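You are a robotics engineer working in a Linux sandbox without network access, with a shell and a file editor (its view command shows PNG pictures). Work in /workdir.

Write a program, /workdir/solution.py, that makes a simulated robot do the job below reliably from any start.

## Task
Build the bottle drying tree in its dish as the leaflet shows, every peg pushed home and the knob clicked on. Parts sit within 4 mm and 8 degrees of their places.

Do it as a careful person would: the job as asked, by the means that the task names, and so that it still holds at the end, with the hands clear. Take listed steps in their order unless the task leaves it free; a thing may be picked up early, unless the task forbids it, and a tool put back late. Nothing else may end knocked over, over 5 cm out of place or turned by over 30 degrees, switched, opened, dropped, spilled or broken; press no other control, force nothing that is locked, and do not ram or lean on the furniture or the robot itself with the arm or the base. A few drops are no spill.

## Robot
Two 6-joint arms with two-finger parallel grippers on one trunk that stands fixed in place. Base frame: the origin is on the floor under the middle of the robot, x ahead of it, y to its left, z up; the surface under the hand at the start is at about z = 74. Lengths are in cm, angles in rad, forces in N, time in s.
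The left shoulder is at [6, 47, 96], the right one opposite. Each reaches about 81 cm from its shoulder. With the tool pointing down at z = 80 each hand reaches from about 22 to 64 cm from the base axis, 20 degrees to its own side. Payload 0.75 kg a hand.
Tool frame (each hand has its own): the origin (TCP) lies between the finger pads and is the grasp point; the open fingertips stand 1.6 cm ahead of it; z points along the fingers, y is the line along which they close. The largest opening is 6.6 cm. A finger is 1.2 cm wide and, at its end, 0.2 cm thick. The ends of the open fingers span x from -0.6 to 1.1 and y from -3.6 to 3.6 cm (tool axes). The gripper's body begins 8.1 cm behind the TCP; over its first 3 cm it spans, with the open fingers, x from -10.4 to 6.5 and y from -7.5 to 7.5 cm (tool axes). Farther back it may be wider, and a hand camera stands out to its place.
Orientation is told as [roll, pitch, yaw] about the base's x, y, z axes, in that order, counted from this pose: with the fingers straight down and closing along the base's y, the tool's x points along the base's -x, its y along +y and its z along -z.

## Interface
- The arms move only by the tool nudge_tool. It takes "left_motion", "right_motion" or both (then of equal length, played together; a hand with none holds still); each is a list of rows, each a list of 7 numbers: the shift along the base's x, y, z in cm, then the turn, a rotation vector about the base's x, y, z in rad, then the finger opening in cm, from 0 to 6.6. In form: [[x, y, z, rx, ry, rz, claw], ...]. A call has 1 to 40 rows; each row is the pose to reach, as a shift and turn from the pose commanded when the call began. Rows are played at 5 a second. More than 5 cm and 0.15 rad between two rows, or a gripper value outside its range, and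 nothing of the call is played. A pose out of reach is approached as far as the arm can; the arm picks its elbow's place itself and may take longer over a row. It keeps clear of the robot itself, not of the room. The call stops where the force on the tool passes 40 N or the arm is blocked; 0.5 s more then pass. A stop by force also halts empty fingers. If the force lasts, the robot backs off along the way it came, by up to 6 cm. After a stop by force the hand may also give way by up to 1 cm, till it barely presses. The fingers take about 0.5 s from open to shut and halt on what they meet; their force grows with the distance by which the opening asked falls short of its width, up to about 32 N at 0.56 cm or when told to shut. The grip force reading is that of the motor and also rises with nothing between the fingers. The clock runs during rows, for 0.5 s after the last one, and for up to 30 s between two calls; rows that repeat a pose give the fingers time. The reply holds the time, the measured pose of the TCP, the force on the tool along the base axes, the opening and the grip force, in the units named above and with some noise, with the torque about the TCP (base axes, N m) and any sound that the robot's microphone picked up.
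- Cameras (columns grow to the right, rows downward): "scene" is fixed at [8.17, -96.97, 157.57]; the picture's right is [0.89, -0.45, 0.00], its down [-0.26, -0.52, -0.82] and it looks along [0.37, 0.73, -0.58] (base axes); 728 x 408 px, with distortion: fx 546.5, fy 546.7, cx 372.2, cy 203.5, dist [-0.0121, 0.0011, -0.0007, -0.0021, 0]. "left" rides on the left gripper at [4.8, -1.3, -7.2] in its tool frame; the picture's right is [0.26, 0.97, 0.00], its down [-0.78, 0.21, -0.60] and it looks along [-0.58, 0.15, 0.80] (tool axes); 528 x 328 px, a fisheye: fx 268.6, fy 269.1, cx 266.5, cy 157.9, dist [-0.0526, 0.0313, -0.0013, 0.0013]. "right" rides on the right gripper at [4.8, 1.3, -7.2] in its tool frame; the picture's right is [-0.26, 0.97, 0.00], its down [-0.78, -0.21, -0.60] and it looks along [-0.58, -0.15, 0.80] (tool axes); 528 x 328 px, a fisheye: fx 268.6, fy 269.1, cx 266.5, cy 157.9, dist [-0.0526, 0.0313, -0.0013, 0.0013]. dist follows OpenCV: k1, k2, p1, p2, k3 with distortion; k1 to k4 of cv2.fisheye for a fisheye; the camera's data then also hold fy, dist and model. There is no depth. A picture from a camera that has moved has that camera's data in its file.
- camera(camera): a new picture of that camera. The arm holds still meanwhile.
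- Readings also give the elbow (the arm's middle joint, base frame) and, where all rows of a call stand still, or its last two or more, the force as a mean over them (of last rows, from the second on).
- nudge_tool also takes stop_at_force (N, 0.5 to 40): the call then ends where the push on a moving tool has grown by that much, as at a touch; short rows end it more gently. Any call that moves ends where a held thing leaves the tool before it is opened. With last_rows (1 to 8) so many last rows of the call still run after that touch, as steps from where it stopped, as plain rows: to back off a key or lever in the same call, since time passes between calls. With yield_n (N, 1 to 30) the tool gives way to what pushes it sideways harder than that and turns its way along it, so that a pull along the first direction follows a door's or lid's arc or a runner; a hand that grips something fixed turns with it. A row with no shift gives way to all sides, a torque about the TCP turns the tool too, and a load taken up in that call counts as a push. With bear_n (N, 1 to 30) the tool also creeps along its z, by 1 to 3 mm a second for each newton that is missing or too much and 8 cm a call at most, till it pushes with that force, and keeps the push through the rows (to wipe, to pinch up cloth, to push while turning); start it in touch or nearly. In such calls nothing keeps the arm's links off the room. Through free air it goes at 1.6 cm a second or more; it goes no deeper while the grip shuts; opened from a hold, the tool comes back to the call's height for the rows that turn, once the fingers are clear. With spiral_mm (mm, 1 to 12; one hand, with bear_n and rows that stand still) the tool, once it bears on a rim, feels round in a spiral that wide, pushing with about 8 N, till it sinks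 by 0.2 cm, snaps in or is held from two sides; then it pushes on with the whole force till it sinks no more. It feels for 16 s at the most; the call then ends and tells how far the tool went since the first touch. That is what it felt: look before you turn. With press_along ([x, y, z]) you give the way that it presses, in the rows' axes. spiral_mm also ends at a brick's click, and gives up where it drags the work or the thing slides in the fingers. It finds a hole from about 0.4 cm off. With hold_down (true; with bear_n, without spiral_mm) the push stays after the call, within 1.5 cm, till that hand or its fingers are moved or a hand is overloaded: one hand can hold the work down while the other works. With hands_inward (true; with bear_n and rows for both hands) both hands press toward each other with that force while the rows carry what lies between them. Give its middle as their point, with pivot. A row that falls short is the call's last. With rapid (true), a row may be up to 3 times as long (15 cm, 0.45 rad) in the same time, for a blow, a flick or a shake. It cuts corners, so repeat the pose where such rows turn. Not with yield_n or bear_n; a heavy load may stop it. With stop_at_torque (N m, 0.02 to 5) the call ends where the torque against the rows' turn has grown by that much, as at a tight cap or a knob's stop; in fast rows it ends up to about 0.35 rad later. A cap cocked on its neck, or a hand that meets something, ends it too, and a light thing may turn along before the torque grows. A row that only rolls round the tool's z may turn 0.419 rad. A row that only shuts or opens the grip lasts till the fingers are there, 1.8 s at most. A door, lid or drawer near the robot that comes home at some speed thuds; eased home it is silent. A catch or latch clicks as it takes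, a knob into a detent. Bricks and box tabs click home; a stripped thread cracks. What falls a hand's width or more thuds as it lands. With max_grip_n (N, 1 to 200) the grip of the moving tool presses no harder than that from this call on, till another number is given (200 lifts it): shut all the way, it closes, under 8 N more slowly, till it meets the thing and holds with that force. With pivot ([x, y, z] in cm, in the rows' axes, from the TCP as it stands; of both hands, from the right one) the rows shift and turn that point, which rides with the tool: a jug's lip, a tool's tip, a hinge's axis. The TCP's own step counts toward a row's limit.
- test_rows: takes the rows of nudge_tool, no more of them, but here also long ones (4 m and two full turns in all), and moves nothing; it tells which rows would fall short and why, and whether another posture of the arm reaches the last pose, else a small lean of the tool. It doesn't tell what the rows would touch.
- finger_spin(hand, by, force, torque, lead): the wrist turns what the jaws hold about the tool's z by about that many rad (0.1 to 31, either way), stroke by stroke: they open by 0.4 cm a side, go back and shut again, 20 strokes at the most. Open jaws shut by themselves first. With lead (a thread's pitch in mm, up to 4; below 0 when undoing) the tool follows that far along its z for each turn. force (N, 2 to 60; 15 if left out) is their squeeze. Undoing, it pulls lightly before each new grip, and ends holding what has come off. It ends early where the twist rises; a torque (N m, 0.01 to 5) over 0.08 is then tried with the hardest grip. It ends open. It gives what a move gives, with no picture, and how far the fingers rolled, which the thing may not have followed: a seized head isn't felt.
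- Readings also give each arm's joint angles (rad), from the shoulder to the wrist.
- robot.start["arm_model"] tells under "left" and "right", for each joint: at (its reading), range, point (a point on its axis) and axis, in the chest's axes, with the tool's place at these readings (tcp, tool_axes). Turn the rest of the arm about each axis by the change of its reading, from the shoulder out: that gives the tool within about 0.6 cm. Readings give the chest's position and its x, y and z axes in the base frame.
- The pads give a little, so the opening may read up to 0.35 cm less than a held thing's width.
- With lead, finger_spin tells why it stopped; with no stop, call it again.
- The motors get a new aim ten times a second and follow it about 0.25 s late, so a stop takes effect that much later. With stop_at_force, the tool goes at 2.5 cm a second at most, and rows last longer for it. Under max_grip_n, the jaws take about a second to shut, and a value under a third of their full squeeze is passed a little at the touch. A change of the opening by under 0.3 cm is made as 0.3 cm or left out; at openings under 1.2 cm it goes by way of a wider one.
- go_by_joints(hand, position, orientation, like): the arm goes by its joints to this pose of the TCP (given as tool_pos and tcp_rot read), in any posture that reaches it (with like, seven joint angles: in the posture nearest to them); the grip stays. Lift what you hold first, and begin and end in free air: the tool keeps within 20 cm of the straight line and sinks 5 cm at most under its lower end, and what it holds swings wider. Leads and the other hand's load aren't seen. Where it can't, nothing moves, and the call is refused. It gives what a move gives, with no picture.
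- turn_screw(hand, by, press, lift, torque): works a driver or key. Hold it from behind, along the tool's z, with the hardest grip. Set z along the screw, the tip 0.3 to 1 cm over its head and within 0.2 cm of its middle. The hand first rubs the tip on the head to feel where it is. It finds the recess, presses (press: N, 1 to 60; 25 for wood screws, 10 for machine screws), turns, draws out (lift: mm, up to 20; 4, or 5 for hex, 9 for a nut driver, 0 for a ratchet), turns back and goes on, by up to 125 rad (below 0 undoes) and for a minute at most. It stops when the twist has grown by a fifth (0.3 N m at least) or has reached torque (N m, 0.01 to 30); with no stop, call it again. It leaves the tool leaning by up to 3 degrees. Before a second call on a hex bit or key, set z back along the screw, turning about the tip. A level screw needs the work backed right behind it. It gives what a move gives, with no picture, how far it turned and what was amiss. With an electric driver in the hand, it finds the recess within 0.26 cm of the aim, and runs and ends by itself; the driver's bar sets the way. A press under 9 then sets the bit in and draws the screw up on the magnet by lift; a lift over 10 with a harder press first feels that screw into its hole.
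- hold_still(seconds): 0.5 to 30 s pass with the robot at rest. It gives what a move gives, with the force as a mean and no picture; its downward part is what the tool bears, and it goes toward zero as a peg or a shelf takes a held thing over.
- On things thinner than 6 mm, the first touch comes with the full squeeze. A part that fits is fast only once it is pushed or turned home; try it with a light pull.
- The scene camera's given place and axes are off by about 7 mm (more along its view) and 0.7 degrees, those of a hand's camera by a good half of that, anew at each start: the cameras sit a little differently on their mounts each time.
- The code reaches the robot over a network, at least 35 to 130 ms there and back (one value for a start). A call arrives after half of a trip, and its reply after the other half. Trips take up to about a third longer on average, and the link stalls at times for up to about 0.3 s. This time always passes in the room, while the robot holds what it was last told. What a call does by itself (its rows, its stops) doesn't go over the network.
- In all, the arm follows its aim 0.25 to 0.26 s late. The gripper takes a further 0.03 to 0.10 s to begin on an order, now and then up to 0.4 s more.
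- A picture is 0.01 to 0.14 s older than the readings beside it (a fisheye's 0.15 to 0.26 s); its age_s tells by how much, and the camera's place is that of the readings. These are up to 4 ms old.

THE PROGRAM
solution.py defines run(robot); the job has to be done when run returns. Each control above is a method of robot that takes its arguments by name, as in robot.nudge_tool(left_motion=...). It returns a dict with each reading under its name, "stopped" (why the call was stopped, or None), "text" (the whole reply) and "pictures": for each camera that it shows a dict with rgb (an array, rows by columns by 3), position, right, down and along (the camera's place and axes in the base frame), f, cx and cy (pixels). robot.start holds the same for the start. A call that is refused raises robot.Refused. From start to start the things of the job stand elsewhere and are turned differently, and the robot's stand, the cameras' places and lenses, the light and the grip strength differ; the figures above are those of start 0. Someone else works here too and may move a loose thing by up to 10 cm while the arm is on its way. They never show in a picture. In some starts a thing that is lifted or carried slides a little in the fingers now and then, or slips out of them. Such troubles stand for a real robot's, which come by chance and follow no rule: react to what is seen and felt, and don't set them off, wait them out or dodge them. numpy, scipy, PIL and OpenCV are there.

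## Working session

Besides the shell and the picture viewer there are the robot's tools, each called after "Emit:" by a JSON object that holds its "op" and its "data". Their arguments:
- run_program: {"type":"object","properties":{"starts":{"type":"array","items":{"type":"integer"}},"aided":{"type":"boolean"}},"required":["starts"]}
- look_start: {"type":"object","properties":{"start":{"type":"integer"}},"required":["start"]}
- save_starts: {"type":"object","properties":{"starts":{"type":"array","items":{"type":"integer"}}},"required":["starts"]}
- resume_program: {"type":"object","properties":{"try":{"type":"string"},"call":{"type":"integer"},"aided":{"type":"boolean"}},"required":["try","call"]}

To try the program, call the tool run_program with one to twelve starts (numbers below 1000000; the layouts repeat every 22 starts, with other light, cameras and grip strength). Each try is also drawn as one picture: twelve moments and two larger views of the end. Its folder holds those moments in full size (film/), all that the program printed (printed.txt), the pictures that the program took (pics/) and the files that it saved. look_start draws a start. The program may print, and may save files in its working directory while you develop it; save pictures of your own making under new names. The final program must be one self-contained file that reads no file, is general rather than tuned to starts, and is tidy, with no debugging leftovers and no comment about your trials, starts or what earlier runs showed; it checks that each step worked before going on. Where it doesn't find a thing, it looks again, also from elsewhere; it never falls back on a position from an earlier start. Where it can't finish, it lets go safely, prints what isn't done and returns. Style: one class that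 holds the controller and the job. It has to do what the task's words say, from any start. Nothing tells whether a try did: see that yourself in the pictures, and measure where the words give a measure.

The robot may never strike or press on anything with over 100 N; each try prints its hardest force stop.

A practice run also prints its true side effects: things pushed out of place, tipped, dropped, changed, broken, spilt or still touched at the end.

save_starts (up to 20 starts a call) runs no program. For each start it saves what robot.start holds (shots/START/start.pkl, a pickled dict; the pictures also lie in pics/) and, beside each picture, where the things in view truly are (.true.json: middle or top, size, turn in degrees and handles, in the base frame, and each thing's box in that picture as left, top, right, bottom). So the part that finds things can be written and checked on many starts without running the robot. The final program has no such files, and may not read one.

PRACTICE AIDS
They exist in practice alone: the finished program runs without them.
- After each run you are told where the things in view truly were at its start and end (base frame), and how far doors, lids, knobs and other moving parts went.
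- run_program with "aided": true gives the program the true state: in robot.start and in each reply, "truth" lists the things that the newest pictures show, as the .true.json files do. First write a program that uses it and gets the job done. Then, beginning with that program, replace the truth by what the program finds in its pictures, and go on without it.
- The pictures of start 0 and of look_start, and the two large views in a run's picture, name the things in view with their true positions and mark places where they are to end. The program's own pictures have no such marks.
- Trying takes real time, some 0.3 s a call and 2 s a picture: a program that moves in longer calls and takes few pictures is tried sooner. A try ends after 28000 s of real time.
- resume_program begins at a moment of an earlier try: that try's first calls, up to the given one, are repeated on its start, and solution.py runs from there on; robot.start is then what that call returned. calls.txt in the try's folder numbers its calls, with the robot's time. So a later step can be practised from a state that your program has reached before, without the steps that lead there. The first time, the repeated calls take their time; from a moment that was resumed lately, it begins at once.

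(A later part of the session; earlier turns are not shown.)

```bash
cd /workdir; for d in runs/01[89]* runs/02*; do echo $d; head -1 $d/dev.txt; tail -1 $d/dev.txt; done; cat runs/018*/dev.txt | cut -c1-230
```

```text
runs/018_start0
[2 2] Thu Dec 31 06:16:25 2026
[88 25] Thu Dec 31 06:16:55 2026 30.29200792312622
runs/018_start1
[2 2] Thu Dec 31 06:16:43 2026
[88 24] Thu Dec 31 06:17:14 2026 30.42126154899597
runs/018_start2
[2 2] Thu Dec 31 06:16:26 2026
[88 27] Thu Dec 31 06:16:56 2026 30.110366344451904
runs/018_start3
[2 2] Thu Dec 31 06:16:43 2026
[88 26] Thu Dec 31 06:17:13 2026 30.26315188407898
runs/018_start4
[2 2] Thu Dec 31 06:16:24 2026
[88 32] Thu Dec 31 06:16:58 2026 34.004539251327515
runs/018_start5
[2 2] Thu Dec 31 06:16:26 2026
[88 24] Thu Dec 31 06:16:54 2026 28.105958223342896
runs/02*
[2 2] Thu Dec 31 06:16:25 2026
[5 5] 0 0 77 27 every row is in reach
[6 5] 0 0 77 25 every row is in reach
[7 5] 0 0 77 24 every row is in reach
[8 5] 0 0 77 23 every row is in reach
[9 5] 0 0 77 22 every row is in reach
[10 5] 0 0 77 21 every row is in reach
[11 5] 0 0 77 20 right hand would fall short: row 3 (row 3: the arm would meet the robot's body; short by 2.6 cm and 0.0 rad; no clear posture reaches the last pose from here; it does with the tool turned by [-0.192, 0.192, 0.0] r
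[12 5] 0 0 77 19 right hand would fall short: row 3 (row 3: the arm would meet the robot's body; short by 6.1 cm and 0.0 rad; no clear posture reaches the last pose from here; it does with the tool turned by [0.0, 0.524, 0.0] rad 
[13 5] 1.57 0 77 27 every row is in reach
[14 5] 1.57 0 77 25 every row is in reach
[15 5] 1.57 0 77 24 every row is in reach
[16 5] 1.57 0 77 23 right hand would fall short: row 3 (row 3: the arm would meet the robot's body; short by 4.1 cm and 0.0 rad; no clear posture reaches the last pose from here; it does with the tool turned by [-0.192, 0.192, 0.0
[17 5] 1.57 0 77 22 right hand would fall short: row 3 (row 3: the arm would meet the robot's body; short by 6.4 cm and 0.0 rad; no clear posture reaches the last pose from here; it does with the tool turned by [0.0, 0.524, 0.0] r
[18 5] 1.57 0 77 21 right hand would fall short: row 3 (row 3: the arm would meet the robot's body; short by 8.4 cm and 0.0 rad; no clear posture reaches the last pose from here)
[19 5] 1.57 0 77 20 right hand would fall short: row 3 (row 3: the arm would meet the robot's body; short by 8.4 cm and 0.0 rad; no clear posture reaches the last pose from here)
[20 5] 1.57 0 77 19 right hand would fall short: row 3 (row 3: the arm would meet the robot's body; short by 8.4 cm and 0.0 rad; no clear posture reaches the last pose from here)
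[21 5] 1.57 0.5 77 27 every row is in reach
[22 5] 1.57 0.5 77 25 right hand would fall short: row 3 (row 3: the arm would meet the robot's body; short by 0.9 cm and 0.0 rad; no clear posture reaches the last pose from here; it does with the tool turned by [-0.262, 0.0, 0.0
[23 5] 1.57 0.5 77 24 right hand would fall short: row 3 (row 3: the arm would meet the robot's body; short by 1.1 cm and 0.0 rad; no clear posture reaches the last pose from here; it does with the tool turned by [-0.262, 0.0, 0.0
[24 5] 1.57 0.5 77 23 right hand would fall short: row 3 (row 3: the arm would meet the robot's body; short by 5.3 cm and 0.0 rad; no clear posture reaches the last pose from here; it does with the tool turned by [-0.192, 0.157, 0
[25 5] 1.57 0.5 77 22 right hand would fall short: row 3 (row 3: the arm would meet the robot's body; short by 7.0 cm and 0.0 rad; no clear posture reaches the last pose from here; it does with the tool turned by [0.0, 0.454, 0.24
[26 5] 1.57 0.5 77 21 right hand would fall short: row 3 (row 3: the arm would meet the robot's body; short by 8.6 cm and 0.0 rad; no clear posture reaches the last pose from here)
[27 5] 1.57 0.5 77 20 right hand would fall short: row 3 (row 3: the arm would meet the robot's body; short by 8.6 cm and 0.0 rad; no clear posture reaches the last pose from here)
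[28 5] 1.57 0.5 77 19 right hand would fall short: row 3 (row 3: the arm would meet the robot's body; short by 8.6 cm and 0.0 rad; no clear posture reaches the last pose from here)
[29 5] 0 -0.4 77 27 every row is in reach
[30 5] 0 -0.4 77 25 every row is in reach
[31 5] 0 -0.4 77 24 every row is in reach
[32 5] 0 -0.4 77 23 every row is in reach
[33 5] 0 -0.4 77 22 every row is in reach
[34 5] 0 -0.4 77 21 every row is in reach
[35 5] 0 -0.4 77 20 every row is in reach
[36 5] 0 -0.4 77 19 right hand would fall short: row 3 (row 3: the arm would meet the robot's body; short by 8.0 cm and 0.0 rad; another posture of the arm reaches the last pose)
[37 5] 3.0 0.3 77 27 every row is in reach
[38 5] 3.0 0.3 77 25 every row is in reach
[39 5] 3.0 0.3 77 24 every row is in reach
[40 5] 3.0 0.3 77 23 every row is in reach
[41 5] 3.0 0.3 77 22 every row is in reach
[42 5] 3.0 0.3 77 21 every row is in reach
[43 5] 3.0 0.3 77 20 every row is in reach
[44 5] 3.0 0.3 77 19 right hand would fall short: row 3 (row 3: the arm would meet the robot's body; short by 8.0 cm and 0.0 rad; no clear posture reaches the last pose from here; it does with the tool turned by [-0.157, 0.209, 0.
[45 5] 2.3 0.5 77 27 every row is in reach
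[46 5] 2.3 0.5 77 25 every row is in reach
[47 5] 2.3 0.5 77 24 every row is in reach
[48 5] 2.3 0.5 77 23 every row is in reach
[49 5] 2.3 0.5 77 22 every row is in reach
[50 5] 2.3 0.5 77 21 right hand would fall short: row 3 (row 3: the arm would meet the robot's body; short by 6.3 cm and 0.0 rad; no clear posture reaches the last pose from here; it does with the tool turned by [-0.157, 0.175, 0.
[51 5] 2.3 0.5 77 20 right hand would fall short: row 3 (row 3: the arm would meet the robot's body; short by 8.3 cm and 0.0 rad; no clear posture reaches the last pose from here)
[52 5] 2.3 0.5 77 19 right hand would fall short: row 3 (row 3: the arm would meet the robot's body; short by 8.5 cm and 0.0 rad; no clear posture reaches the last pose from here)
[53 5] 0 0 80 27 every row is in reach
[54 5] 0 0 80 25 every row is in reach
[55 5] 0 0 80 24 every row is in reach
[56 5] 0 0 80 23 every row is in reach
[57 5] 0 0 80 22 every row is in reach
[58 5] 0 0 80 21 every row is in reach
[59 5] 0 0 80 20 every row is in reach
[60 5] 0 0 80 19 right hand would fall short: row 3 (row 3: the arm would meet the robot's body; short by 3.6 cm and 0.0 rad; no clear posture reaches the last pose from here)
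[61 5] 0.8 0 77 27 every row is in reach
[62 5] 0.8 0 77 25 every row is in reach
[63 5] 0.8 0 77 24 every row is in reach
[64 5] 0.8 0 77 23 right hand would fall short: row 3 (row 3: the arm would meet the robot's body; short by 3.2 cm and 0.0 rad; no clear posture reaches the last pose from here; it does with the tool turned by [-0.192, 0.175, 0.0]
[65 5] 0.8 0 77 22 right hand would fall short: row 3 (row 3: the arm would meet the robot's body; short by 5.5 cm and 0.0 rad; no clear posture reaches the last pose from here; it does with the tool turned by [0.0, 0.524, 0.0] ra
[66 5] 0.8 0 77 21 right hand would fall short: row 3 (row 3: the arm would meet the robot's body; short by 7.8 cm and 0.0 rad; no clear posture reaches the last pose from here)
[67 5] 0.8 0 77 20 right hand would fall short: row 3 (row 3: the arm would meet the robot's body; short by 8.4 cm and 0.0 rad; no clear posture reaches the last pose from here)
[68 5] 0.8 0 77 19 right hand would fall short: row 3 (row 3: the arm would meet the robot's body; short by 8.4 cm and 0.0 rad; no clear posture reaches the last pose from here)
[88 25] Thu Dec 31 06:16:55 2026 30.29200792312622
[2 2] Thu Dec 31 06:16:43 2026
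[5 5] 0 0 77 27 every row is in reach
[6 5] 0 0 77 25 every row is in reach
[7 5] 0 0 77 24 every row is in reach
[8 5] 0 0 77 23 every row is in reach
[9 5] 0 0 77 22 every row is in reach
[10 5] 0 0 77 21 every row is in reach
[11 5] 0 0 77 20 right hand would fall short: row 3 (row 3: the arm would meet the robot's body; short by 2.7 cm and 0.0 rad; no clear posture reaches the last pose from here; it does with the tool turned by [-0.192, 0.192, 0.0] r
[12 5] 0 0 77 19 right hand would fall short: row 3 (row 3: the arm would meet the robot's body; short by 6.3 cm and 0.0 rad; no clear posture reaches the last pose from here; it does with the tool turned by [0.0, 0.524, 0.0] rad 
[13 5] 1.57 0 77 27 every row is in reach
[14 5] 1.57 0 77 25 every row is in reach
[15 5] 1.57 0 77 24 every row is in reach
[16 5] 1.57 0 77 23 right hand would fall short: row 3 (row 3: the arm would meet the robot's body; short by 4.2 cm and 0.0 rad; no clear posture reaches the last pose from here; it does with the tool turned by [-0.192, 0.192, 0.0
[17 5] 1.57 0 77 22 right hand would fall short: row 3 (row 3: the arm would meet the robot's body; short by 6.4 cm and 0.0 rad; no clear posture reaches the last pose from here; it does with the tool turned by [0.0, 0.524, 0.0] r
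[18 5] 1.57 0 77 21 right hand would fall short: row 3 (row 3: the arm would meet the robot's body; short by 8.4 cm and 0.0 rad; no clear posture reaches the last pose from here)
[19 5] 1.57 0 77 20 right hand would fall short: row 3 (row 3: the arm would meet the robot's body; short by 8.4 cm and 0.0 rad; no clear posture reaches the last pose from here)
[20 5] 1.57 0 77 19 right hand would fall short: row 3 (row 3: the arm would meet the robot's body; short by 8.4 cm and 0.0 rad; no clear posture reaches the last pose from here)
[21 5] 1.57 0.5 77 27 every row is in reach
[22 5] 1.57 0.5 77 25 right hand would fall short: row 3 (row 3: the arm would meet the robot's body; short by 0.9 cm and 0.0 rad; no clear posture reaches the last pose from here; it does with the tool turned by [-0.262, 0.0, 0.0
[23 5] 1.57 0.5 77 24 right hand would fall short: row 3 (row 3: the arm would meet the robot's body; short by 1.1 cm and 0.0 rad; no clear posture reaches the last pose from here; it does with the tool turned by [-0.262, 0.0, 0.0
[24 5] 1.57 0.5 77 23 right hand would fall short: row 3 (row 3: the arm would meet the robot's body; short by 5.3 cm and 0.0 rad; no clear posture reaches the last pose from here; it does with the tool turned by [-0.192, 0.157, 0
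[25 5] 1.57 0.5 77 22 right hand would fall short: row 3 (row 3: the arm would meet the robot's body; short by 7.0 cm and 0.0 rad; no clear posture reaches the last pose from here; it does with the tool turned by [0.0, 0.454, 0.24
[26 5] 1.57 0.5 77 21 right hand would fall short: row 3 (row 3: the arm would meet the robot's body; short by 8.6 cm and 0.0 rad; no clear posture reaches the last pose from here)
[27 5] 1.57 0.5 77 20 right hand would fall short: row 3 (row 3: the arm would meet the robot's body; short by 8.6 cm and 0.0 rad; no clear posture reaches the last pose from here)
[28 5] 1.57 0.5 77 19 right hand would fall short: row 3 (row 3: the arm would meet the robot's body; short by 8.6 cm and 0.0 rad; no clear posture reaches the last pose from here)
[29 5] 0 -0.4 77 27 every row is in reach
[30 5] 0 -0.4 77 25 every row is in reach
[31 5] 0 -0.4 77 24 every row is in reach
[32 5] 0 -0.4 77 23 every row is in reach
[33 5] 0 -0.4 77 22 every row is in reach
[34 5] 0 -0.4 77 21 every row is in reach
[35 5] 0 -0.4 77 20 every row is in reach
[36 5] 0 -0.4 77 19 right hand would fall short: row 3 (row 3: the arm would meet the robot's body; short by 8.0 cm and 0.0 rad; another posture of the arm reaches the last pose)
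[37 5] 3.0 0.3 77 27 every row is in reach
[38 5] 3.0 0.3 77 25 every row is in reach
[39 5] 3.0 0.3 77 24 every row is in reach
[40 5] 3.0 0.3 77 23 every row is in reach
[41 5] 3.0 0.3 77 22 every row is in reach
[42 5] 3.0 0.3 77 21 every row is in reach
[43 5] 3.0 0.3 77 20 every row is in reach
[44 5] 3.0 0.3 77 19 right hand would fall short: row 3 (row 3: the arm would meet the robot's body; short by 7.9 cm and 0.0 rad; no clear posture reaches the last pose from here; it does with the tool turned by [-0.157, 0.209, 0.
[45 5] 2.3 0.5 77 27 every row is in reach
[46 5] 2.3 0.5 77 25 every row is in reach
[47 5] 2.3 0.5 77 24 every row is in reach
[48 5] 2.3 0.5 77 23 every row is in reach
[49 5] 2.3 0.5 77 22 right hand would fall short: row 3 (row 3: the arm would meet the robot's body; short by 2.6 cm and 0.0 rad; no clear posture reaches the last pose from here; it does with the tool turned by [-0.244, 0.0, 0.08
[50 5] 2.3 0.5 77 21 right hand would fall short: row 3 (row 3: the arm would meet the robot's body; short by 7.8 cm and 0.0 rad; no clear posture reaches the last pose from here; it does with the tool turned by [-0.157, 0.175, 0.
[51 5] 2.3 0.5 77 20 right hand would fall short: row 3 (row 3: the arm would meet the robot's body; short by 8.6 cm and 0.0 rad; no clear posture reaches the last pose from here)
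[52 5] 2.3 0.5 77 19 right hand would fall short: row 3 (row 3: the arm would meet the robot's body; short by 8.6 cm and 0.0 rad; no clear posture reaches the last pose from here)
[53 5] 0 0 80 27 every row is in reach
[54 5] 0 0 80 25 every row is in reach
[55 5] 0 0 80 24 every row is in reach
[56 5] 0 0 80 23 every row is in reach
[57 5] 0 0 80 22 every row is in reach
[58 5] 0 0 80 21 every row is in reach
[59 5] 0 0 80 20 every row is in reach
[60 5] 0 0 80 19 right hand would fall short: row 3 (row 3: the arm would meet the robot's body; short by 3.4 cm and 0.0 rad; no clear posture reaches the last pose from here)
[61 5] 0.8 0 77 27 every row is in reach
[62 5] 0.8 0 77 25 every row is in reach
[63 5] 0.8 0 77 24 every row is in reach
[64 5] 0.8 0 77 23 right hand would fall short: row 3 (row 3: the arm would meet the robot's body; short by 3.4 cm and 0.0 rad; no clear posture reaches the last pose from here; it does with the tool turned by [-0.192, 0.175, 0.0]
[65 5] 0.8 0 77 22 right hand would fall short: row 3 (row 3: the arm would meet the robot's body; short by 5.6 cm and 0.0 rad; no clear posture reaches the last pose from here; it does with the tool turned by [0.0, 0.524, 0.0] ra
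[66 5] 0.8 0 77 21 right hand would fall short: row 3 (row 3: the arm would meet the robot's body; short by 8.1 cm and 0.0 rad; no clear posture reaches the last pose from here)
[67 5] 0.8 0 77 20 right hand would fall short: row 3 (row 3: the arm would meet the robot's body; short by 8.4 cm and 0.0 rad; no clear posture reaches the last pose from here)
[68 5] 0.8 0 77 19 right hand would fall short: row 3 (row 3: the arm would meet the robot's body; short by 8.4 cm and 0.0 rad; no clear posture reaches the last pose from here)
[88 24] Thu Dec 31 06:17:14 2026 30.42126154899597
[2 2] Thu Dec 31 06:16:26 2026
[5 5] 0 0 77 27 every row is in reach
[6 5] 0 0 77 25 every row is in reach
[7 5] 0 0 77 24 every row is in reach
[8 5] 0 0 77 23 every row is in reach
[9 5] 0 0 77 22 every row is in reach
[10 5] 0 0 77 21 every row is in reach
[11 5] 0 0 77 20 right hand would fall short: row 3 (row 3: the arm would meet the robot's body; short by 2.7 cm and 0.0 rad; no clear posture reaches the last pose from here; it does with the tool turned by [-0.192, 0.192, 0.0] r
[12 5] 0 0 77 19 right hand would fall short: row 3 (row 3: the arm would meet the robot's body; short by 6.3 cm and 0.0 rad; no clear posture reaches the last pose from here; it does with the tool turned by [0.0, 0.524, 0.0] rad 
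< truncated lines 162-280 >
...all short: row 3 (row 3: the arm would meet the robot's body; short by 5.5 cm and 0.0 rad; no clear posture reaches the last pose from here; it does with the tool turned by [0.0, 0.524, 0.0] ra
[66 5] 0.8 0 77 21 right hand would fall short: row 3 (row 3: the arm would meet the robot's body; short by 7.8 cm and 0.0 rad; no clear posture reaches the last pose from here)
[67 5] 0.8 0 77 20 right hand would fall short: row 3 (row 3: the arm would meet the robot's body; short by 8.4 cm and 0.0 rad; no clear posture reaches the last pose from here)
[68 5] 0.8 0 77 19 right hand would fall short: row 3 (row 3: the arm would meet the robot's body; short by 8.4 cm and 0.0 rad; no clear posture reaches the last pose from here)
[88 26] Thu Dec 31 06:17:13 2026 30.26315188407898
[2 2] Thu Dec 31 06:16:24 2026
[5 6] 0 0 77 27 every row is in reach
[6 6] 0 0 77 25 every row is in reach
[7 6] 0 0 77 24 every row is in reach
[8 6] 0 0 77 23 every row is in reach
[9 6] 0 0 77 22 every row is in reach
[10 6] 0 0 77 21 every row is in reach
[11 6] 0 0 77 20 right hand would fall short: row 3 (row 3: the arm would meet the robot's body; short by 2.7 cm and 0.0 rad; no clear posture reaches the last pose from here; it does with the tool turned by [-0.192, 0.192, 0.0] r
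[12 6] 0 0 77 19 right hand would fall short: row 3 (row 3: the arm would meet the robot's body; short by 6.1 cm and 0.0 rad; no clear posture reaches the last pose from here; it does with the tool turned by [0.0, 0.524, 0.0] rad 
[13 6] 1.57 0 77 27 every row is in reach
[14 6] 1.57 0 77 25 every row is in reach
[15 6] 1.57 0 77 24 every row is in reach
[16 6] 1.57 0 77 23 right hand would fall short: row 3 (row 3: the arm would meet the robot's body; short by 4.2 cm and 0.0 rad; no clear posture reaches the last pose from here; it does with the tool turned by [-0.192, 0.192, 0.0
[17 6] 1.57 0 77 22 right hand would fall short: row 3 (row 3: the arm would meet the robot's body; short by 6.4 cm and 0.0 rad; no clear posture reaches the last pose from here; it does with the tool turned by [-0.367, 0.367, 0.0
[18 6] 1.57 0 77 21 right hand would fall short: row 3 (row 3: the arm would meet the robot's body; short by 8.4 cm and 0.0 rad; no clear posture reaches the last pose from here)
[19 6] 1.57 0 77 20 right hand would fall short: row 3 (row 3: the arm would meet the robot's body; short by 8.4 cm and 0.0 rad; no clear posture reaches the last pose from here)
[20 6] 1.57 0 77 19 right hand would fall short: row 3 (row 3: the arm would meet the robot's body; short by 8.4 cm and 0.0 rad; no clear posture reaches the last pose from here)
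[21 6] 1.57 0.5 77 27 every row is in reach
[22 6] 1.57 0.5 77 25 right hand would fall short: row 3 (row 3: the arm would meet the robot's body; short by 0.9 cm and 0.0 rad; no clear posture reaches the last pose from here; it does with the tool turned by [-0.262, 0.0, 0.0
[23 6] 1.57 0.5 77 24 right hand would fall short: row 3 (row 3: the arm would meet the robot's body; short by 1.1 cm and 0.0 rad; no clear posture reaches the last pose from here; it does with the tool turned by [-0.262, 0.0, 0.0
[24 6] 1.57 0.5 77 23 right hand would fall short: row 3 (row 3: the arm would meet the robot's body; short by 5.3 cm and 0.0 rad; no clear posture reaches the last pose from here; it does with the tool turned by [-0.192, 0.157, 0
[25 6] 1.57 0.5 77 22 right hand would fall short: row 3 (row 3: the arm would meet the robot's body; short by 7.0 cm and 0.0 rad; no clear posture reaches the last pose from here; it does with the tool turned by [-0.367, 0.332, 0
[26 6] 1.57 0.5 77 21 right hand would fall short: row 3 (row 3: the arm would meet the robot's body; short by 8.6 cm and 0.0 rad; no clear posture reaches the last pose from here)
[27 6] 1.57 0.5 77 20 right hand would fall short: row 3 (row 3: the arm would meet the robot's body; short by 8.6 cm and 0.0 rad; no clear posture reaches the last pose from here)
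[28 6] 1.57 0.5 77 19 right hand would fall short: row 3 (row 3: the arm would meet the robot's body; short by 8.6 cm and 0.0 rad; no clear posture reaches the last pose from here)
[29 6] 0 -0.4 77 27 every row is in reach
[30 6] 0 -0.4 77 25 every row is in reach
[31 6] 0 -0.4 77 24 every row is in reach
[32 6] 0 -0.4 77 23 every row is in reach
[33 6] 0 -0.4 77 22 every row is in reach
[34 6] 0 -0.4 77 21 every row is in reach
[35 6] 0 -0.4 77 20 every row is in reach
[36 6] 0 -0.4 77 19 right hand would fall short: row 3 (row 3: the arm would meet the robot's body; short by 8.0 cm and 0.0 rad; another posture of the arm reaches the last pose)
[37 6] 3.0 0.3 77 27 every row is in reach
[38 6] 3.0 0.3 77 25 every row is in reach
[39 6] 3.0 0.3 77 24 every row is in reach
[40 6] 3.0 0.3 77 23 every row is in reach
[41 6] 3.0 0.3 77 22 every row is in reach
[42 6] 3.0 0.3 77 21 every row is in reach
[43 6] 3.0 0.3 77 20 every row is in reach
[44 6] 3.0 0.3 77 19 right hand would fall short: row 3 (row 3: the arm would meet the robot's body; short by 8.0 cm and 0.0 rad; no clear posture reaches the last pose from here; it does with the tool turned by [-0.157, 0.209, 0.
[45 6] 2.3 0.5 77 27 every row is in reach
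[46 6] 2.3 0.5 77 25 every row is in reach
[47 6] 2.3 0.5 77 24 every row is in reach
[48 6] 2.3 0.5 77 23 every row is in reach
[49 6] 2.3 0.5 77 22 right hand would fall short: row 3 (row 3: the arm would meet the robot's body; short by 0.5 cm and 0.0 rad; no clear posture reaches the last pose from here; it does with the tool turned by [-0.244, 0.0, 0.08
[50 6] 2.3 0.5 77 21 right hand would fall short: row 3 (row 3: the arm would meet the robot's body; short by 6.7 cm and 0.0 rad; no clear posture reaches the last pose from here; it does with the tool turned by [-0.157, 0.175, 0.
[51 6] 2.3 0.5 77 20 right hand would fall short: row 3 (row 3: the arm would meet the robot's body; short by 8.4 cm and 0.0 rad; no clear posture reaches the last pose from here)
[52 6] 2.3 0.5 77 19 right hand would fall short: row 3 (row 3: the arm would meet the robot's body; short by 8.4 cm and 0.0 rad; no clear posture reaches the last pose from here)
[53 6] 0 0 80 27 every row is in reach
[54 6] 0 0 80 25 every row is in reach
[55 6] 0 0 80 24 every row is in reach
[56 6] 0 0 80 23 every row is in reach
[57 6] 0 0 80 22 every row is in reach
[58 6] 0 0 80 21 every row is in reach
[59 6] 0 0 80 20 every row is in reach
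[60 6] 0 0 80 19 right hand would fall short: row 3 (row 3: the arm would meet the robot's body; short by 3.5 cm and 0.0 rad; no clear posture reaches the last pose from here)
[61 6] 0.8 0 77 27 every row is in reach
[62 6] 0.8 0 77 25 every row is in reach
[63 6] 0.8 0 77 24 every row is in reach
[64 6] 0.8 0 77 23 right hand would fall short: row 3 (row 3: the arm would meet the robot's body; short by 3.4 cm and 0.0 rad; no clear posture reaches the last pose from here; it does with the tool turned by [-0.192, 0.175, 0.0]
[65 6] 0.8 0 77 22 right hand would fall short: row 3 (row 3: the arm would meet the robot's body; short by 5.6 cm and 0.0 rad; no clear posture reaches the last pose from here; it does with the tool turned by [0.0, 0.524, 0.0] ra
[66 6] 0.8 0 77 21 right hand would fall short: row 3 (row 3: the arm would meet the robot's body; short by 8.1 cm and 0.0 rad; no clear posture reaches the last pose from here)
[67 6] 0.8 0 77 20 right hand would fall short: row 3 (row 3: the arm would meet the robot's body; short by 8.4 cm and 0.0 rad; no clear posture reaches the last pose from here)
[68 6] 0.8 0 77 19 right hand would fall short: row 3 (row 3: the arm would meet the robot's body; short by 8.4 cm and 0.0 rad; no clear posture reaches the last pose from here)
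[88 32] Thu Dec 31 06:16:58 2026 34.004539251327515
[2 2] Thu Dec 31 06:16:26 2026
[5 5] 0 0 77 27 every row is in reach
[6 5] 0 0 77 25 every row is in reach
[7 5] 0 0 77 24 every row is in reach
[8 5] 0 0 77 23 every row is in reach
[9 5] 0 0 77 22 every row is in reach
[10 5] 0 0 77 21 every row is in reach
[11 5] 0 0 77 20 right hand would fall short: row 3 (row 3: the arm would meet the robot's body; short by 2.7 cm and 0.0 rad; no clear posture reaches the last pose from here; it does with the tool turned by [-0.192, 0.192, 0.0] r
[12 5] 0 0 77 19 right hand would fall short: row 3 (row 3: the arm would meet the robot's body; short by 6.1 cm and 0.0 rad; no clear posture reaches the last pose from here; it does with the tool turned by [0.0, 0.524, 0.0] rad 
[13 5] 1.57 0 77 27 every row is in reach
[14 5] 1.57 0 77 25 every row is in reach
[15 5] 1.57 0 77 24 every row is in reach
[16 5] 1.57 0 77 23 right hand would fall short: row 3 (row 3: the arm would meet the robot's body; short by 4.2 cm and 0.0 rad; no clear posture reaches the last pose from here; it does with the tool turned by [-0.192, 0.192, 0.0
[17 5] 1.57 0 77 22 right hand would fall short: row 3 (row 3: the arm would meet the robot's body; short by 6.4 cm and 0.0 rad; no clear posture reaches the last pose from here; it does with the tool turned by [0.0, 0.524, 0.0] r
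[18 5] 1.57 0 77 21 right hand would fall short: row 3 (row 3: the arm would meet the robot's body; short by 8.4 cm and 0.0 rad; no clear posture reaches the last pose from here)
[19 5] 1.57 0 77 20 right hand would fall short: row 3 (row 3: the arm would meet the robot's body; short by 8.4 cm and 0.0 rad; no clear posture reaches the last pose from here)
[20 5] 1.57 0 77 19 right hand would fall short: row 3 (row 3: the arm would meet the robot's body; short by 8.4 cm and 0.0 rad; no clear posture reaches the last pose from here)
[21 5] 1.57 0.5 77 27 every row is in reach
[22 5] 1.57 0.5 77 25 right hand would fall short: row 3 (row 3: the arm would meet the robot's body; short by 0.9 cm and 0.0 rad; no clear posture reaches the last pose from here; it does with the tool turned by [-0.262, 0.0, 0.0
[23 5] 1.57 0.5 77 24 right hand would fall short: row 3 (row 3: the arm would meet the robot's body; short by 1.1 cm and 0.0 rad; no clear posture reaches the last pose from here; it does with the tool turned by [-0.262, 0.0, 0.0
[24 5] 1.57 0.5 77 23 right hand would fall short: row 3 (row 3: the arm would meet the robot's body; short by 5.3 cm and 0.0 rad; no clear posture reaches the last pose from here; it does with the tool turned by [-0.192, 0.157, 0
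[25 5] 1.57 0.5 77 22 right hand would fall short: row 3 (row 3: the arm would meet the robot's body; short by 7.0 cm and 0.0 rad; no clear posture reaches the last pose from here; it does with the tool turned by [0.0, 0.454, 0.24
[26 5] 1.57 0.5 77 21 right hand would fall short: row 3 (row 3: the arm would meet the robot's body; short by 8.6 cm and 0.0 rad; no clear posture reaches the last pose from here)
[27 5] 1.57 0.5 77 20 right hand would fall short: row 3 (row 3: the arm would meet the robot's body; short by 8.6 cm and 0.0 rad; no clear posture reaches the last pose from here)
[28 5] 1.57 0.5 77 19 right hand would fall short: row 3 (row 3: the arm would meet the robot's body; short by 8.6 cm and 0.0 rad; no clear posture reaches the last pose from here)
[29 5] 0 -0.4 77 27 every row is in reach
[30 5] 0 -0.4 77 25 every row is in reach
[31 5] 0 -0.4 77 24 every row is in reach
[32 5] 0 -0.4 77 23 every row is in reach
[33 5] 0 -0.4 77 22 every row is in reach
[34 5] 0 -0.4 77 21 every row is in reach
[35 5] 0 -0.4 77 20 every row is in reach
[36 5] 0 -0.4 77 19 right hand would fall short: row 3 (row 3: the arm would meet the robot's body; short by 8.0 cm and 0.0 rad; another posture of the arm reaches the last pose)
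[37 5] 3.0 0.3 77 27 every row is in reach
[38 5] 3.0 0.3 77 25 every row is in reach
[39 5] 3.0 0.3 77 24 every row is in reach
[40 5] 3.0 0.3 77 23 every row is in reach
[41 5] 3.0 0.3 77 22 every row is in reach
[42 5] 3.0 0.3 77 21 every row is in reach
[43 5] 3.0 0.3 77 20 every row is in reach
[44 5] 3.0 0.3 77 19 right hand would fall short: row 3 (row 3: the arm would meet the robot's body; short by 8.0 cm and 0.0 rad; no clear posture reaches the last pose from here; it does with the tool turned by [-0.157, 0.209, 0.
[45 5] 2.3 0.5 77 27 every row is in reach
[46 5] 2.3 0.5 77 25 every row is in reach
[47 5] 2.3 0.5 77 24 every row is in reach
[48 5] 2.3 0.5 77 23 every row is in reach
[49 5] 2.3 0.5 77 22 right hand would fall short: row 3 (row 3: the arm would meet the robot's body; short by 0.8 cm and 0.0 rad; no clear posture reaches the last pose from here; it does with the tool turned by [-0.244, 0.0, 0.08
[50 5] 2.3 0.5 77 21 right hand would fall short: row 3 (row 3: the arm would meet the robot's body; short by 6.7 cm and 0.0 rad; no clear posture reaches the last pose from here; it does with the tool turned by [-0.157, 0.175, 0.
[51 5] 2.3 0.5 77 20 right hand would fall short: row 3 (row 3: the arm would meet the robot's body; short by 8.4 cm and 0.0 rad; no clear posture reaches the last pose from here)
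[52 5] 2.3 0.5 77 19 right hand would fall short: row 3 (row 3: the arm would meet the robot's body; short by 8.5 cm and 0.0 rad; no clear posture reaches the last pose from here)
[53 5] 0 0 80 27 every row is in reach
[54 5] 0 0 80 25 every row is in reach
[55 5] 0 0 80 24 every row is in reach
[56 5] 0 0 80 23 every row is in reach
[57 5] 0 0 80 22 every row is in reach
[58 5] 0 0 80 21 every row is in reach
[59 5] 0 0 80 20 every row is in reach
[60 5] 0 0 80 19 right hand would fall short: row 3 (row 3: the arm would meet the robot's body; short by 3.4 cm and 0.0 rad; no clear posture reaches the last pose from here)
[61 5] 0.8 0 77 27 every row is in reach
[62 5] 0.8 0 77 25 every row is in reach
[63 5] 0.8 0 77 24 every row is in reach
[64 5] 0.8 0 77 23 right hand would fall short: row 3 (row 3: the arm would meet the robot's body; short by 3.3 cm and 0.0 rad; no clear posture reaches the last pose from here; it does with the tool turned by [-0.192, 0.175, 0.0]
[65 5] 0.8 0 77 22 right hand would fall short: row 3 (row 3: the arm would meet the robot's body; short by 5.5 cm and 0.0 rad; no clear posture reaches the last pose from here; it does with the tool turned by [0.0, 0.524, 0.0] ra
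[66 5] 0.8 0 77 21 right hand would fall short: row 3 (row 3: the arm would meet the robot's body; short by 7.8 cm and 0.0 rad; no clear posture reaches the last pose from here)
[67 5] 0.8 0 77 20 right hand would fall short: row 3 (row 3: the arm would meet the robot's body; short by 8.4 cm and 0.0 rad; no clear posture reaches the last pose from here)
[68 5] 0.8 0 77 19 right hand would fall short: row 3 (row 3: the arm would meet the robot's body; short by 8.4 cm and 0.0 rad; no clear posture reaches the last pose from here)
[88 24] Thu Dec 31 06:16:54 2026 28.105958223342896head: cannot open 'runs/02*/dev.txt' for reading: No such file or directory
tail: cannot open 'runs/02*/dev.txt' for reading: No such file or directory
```

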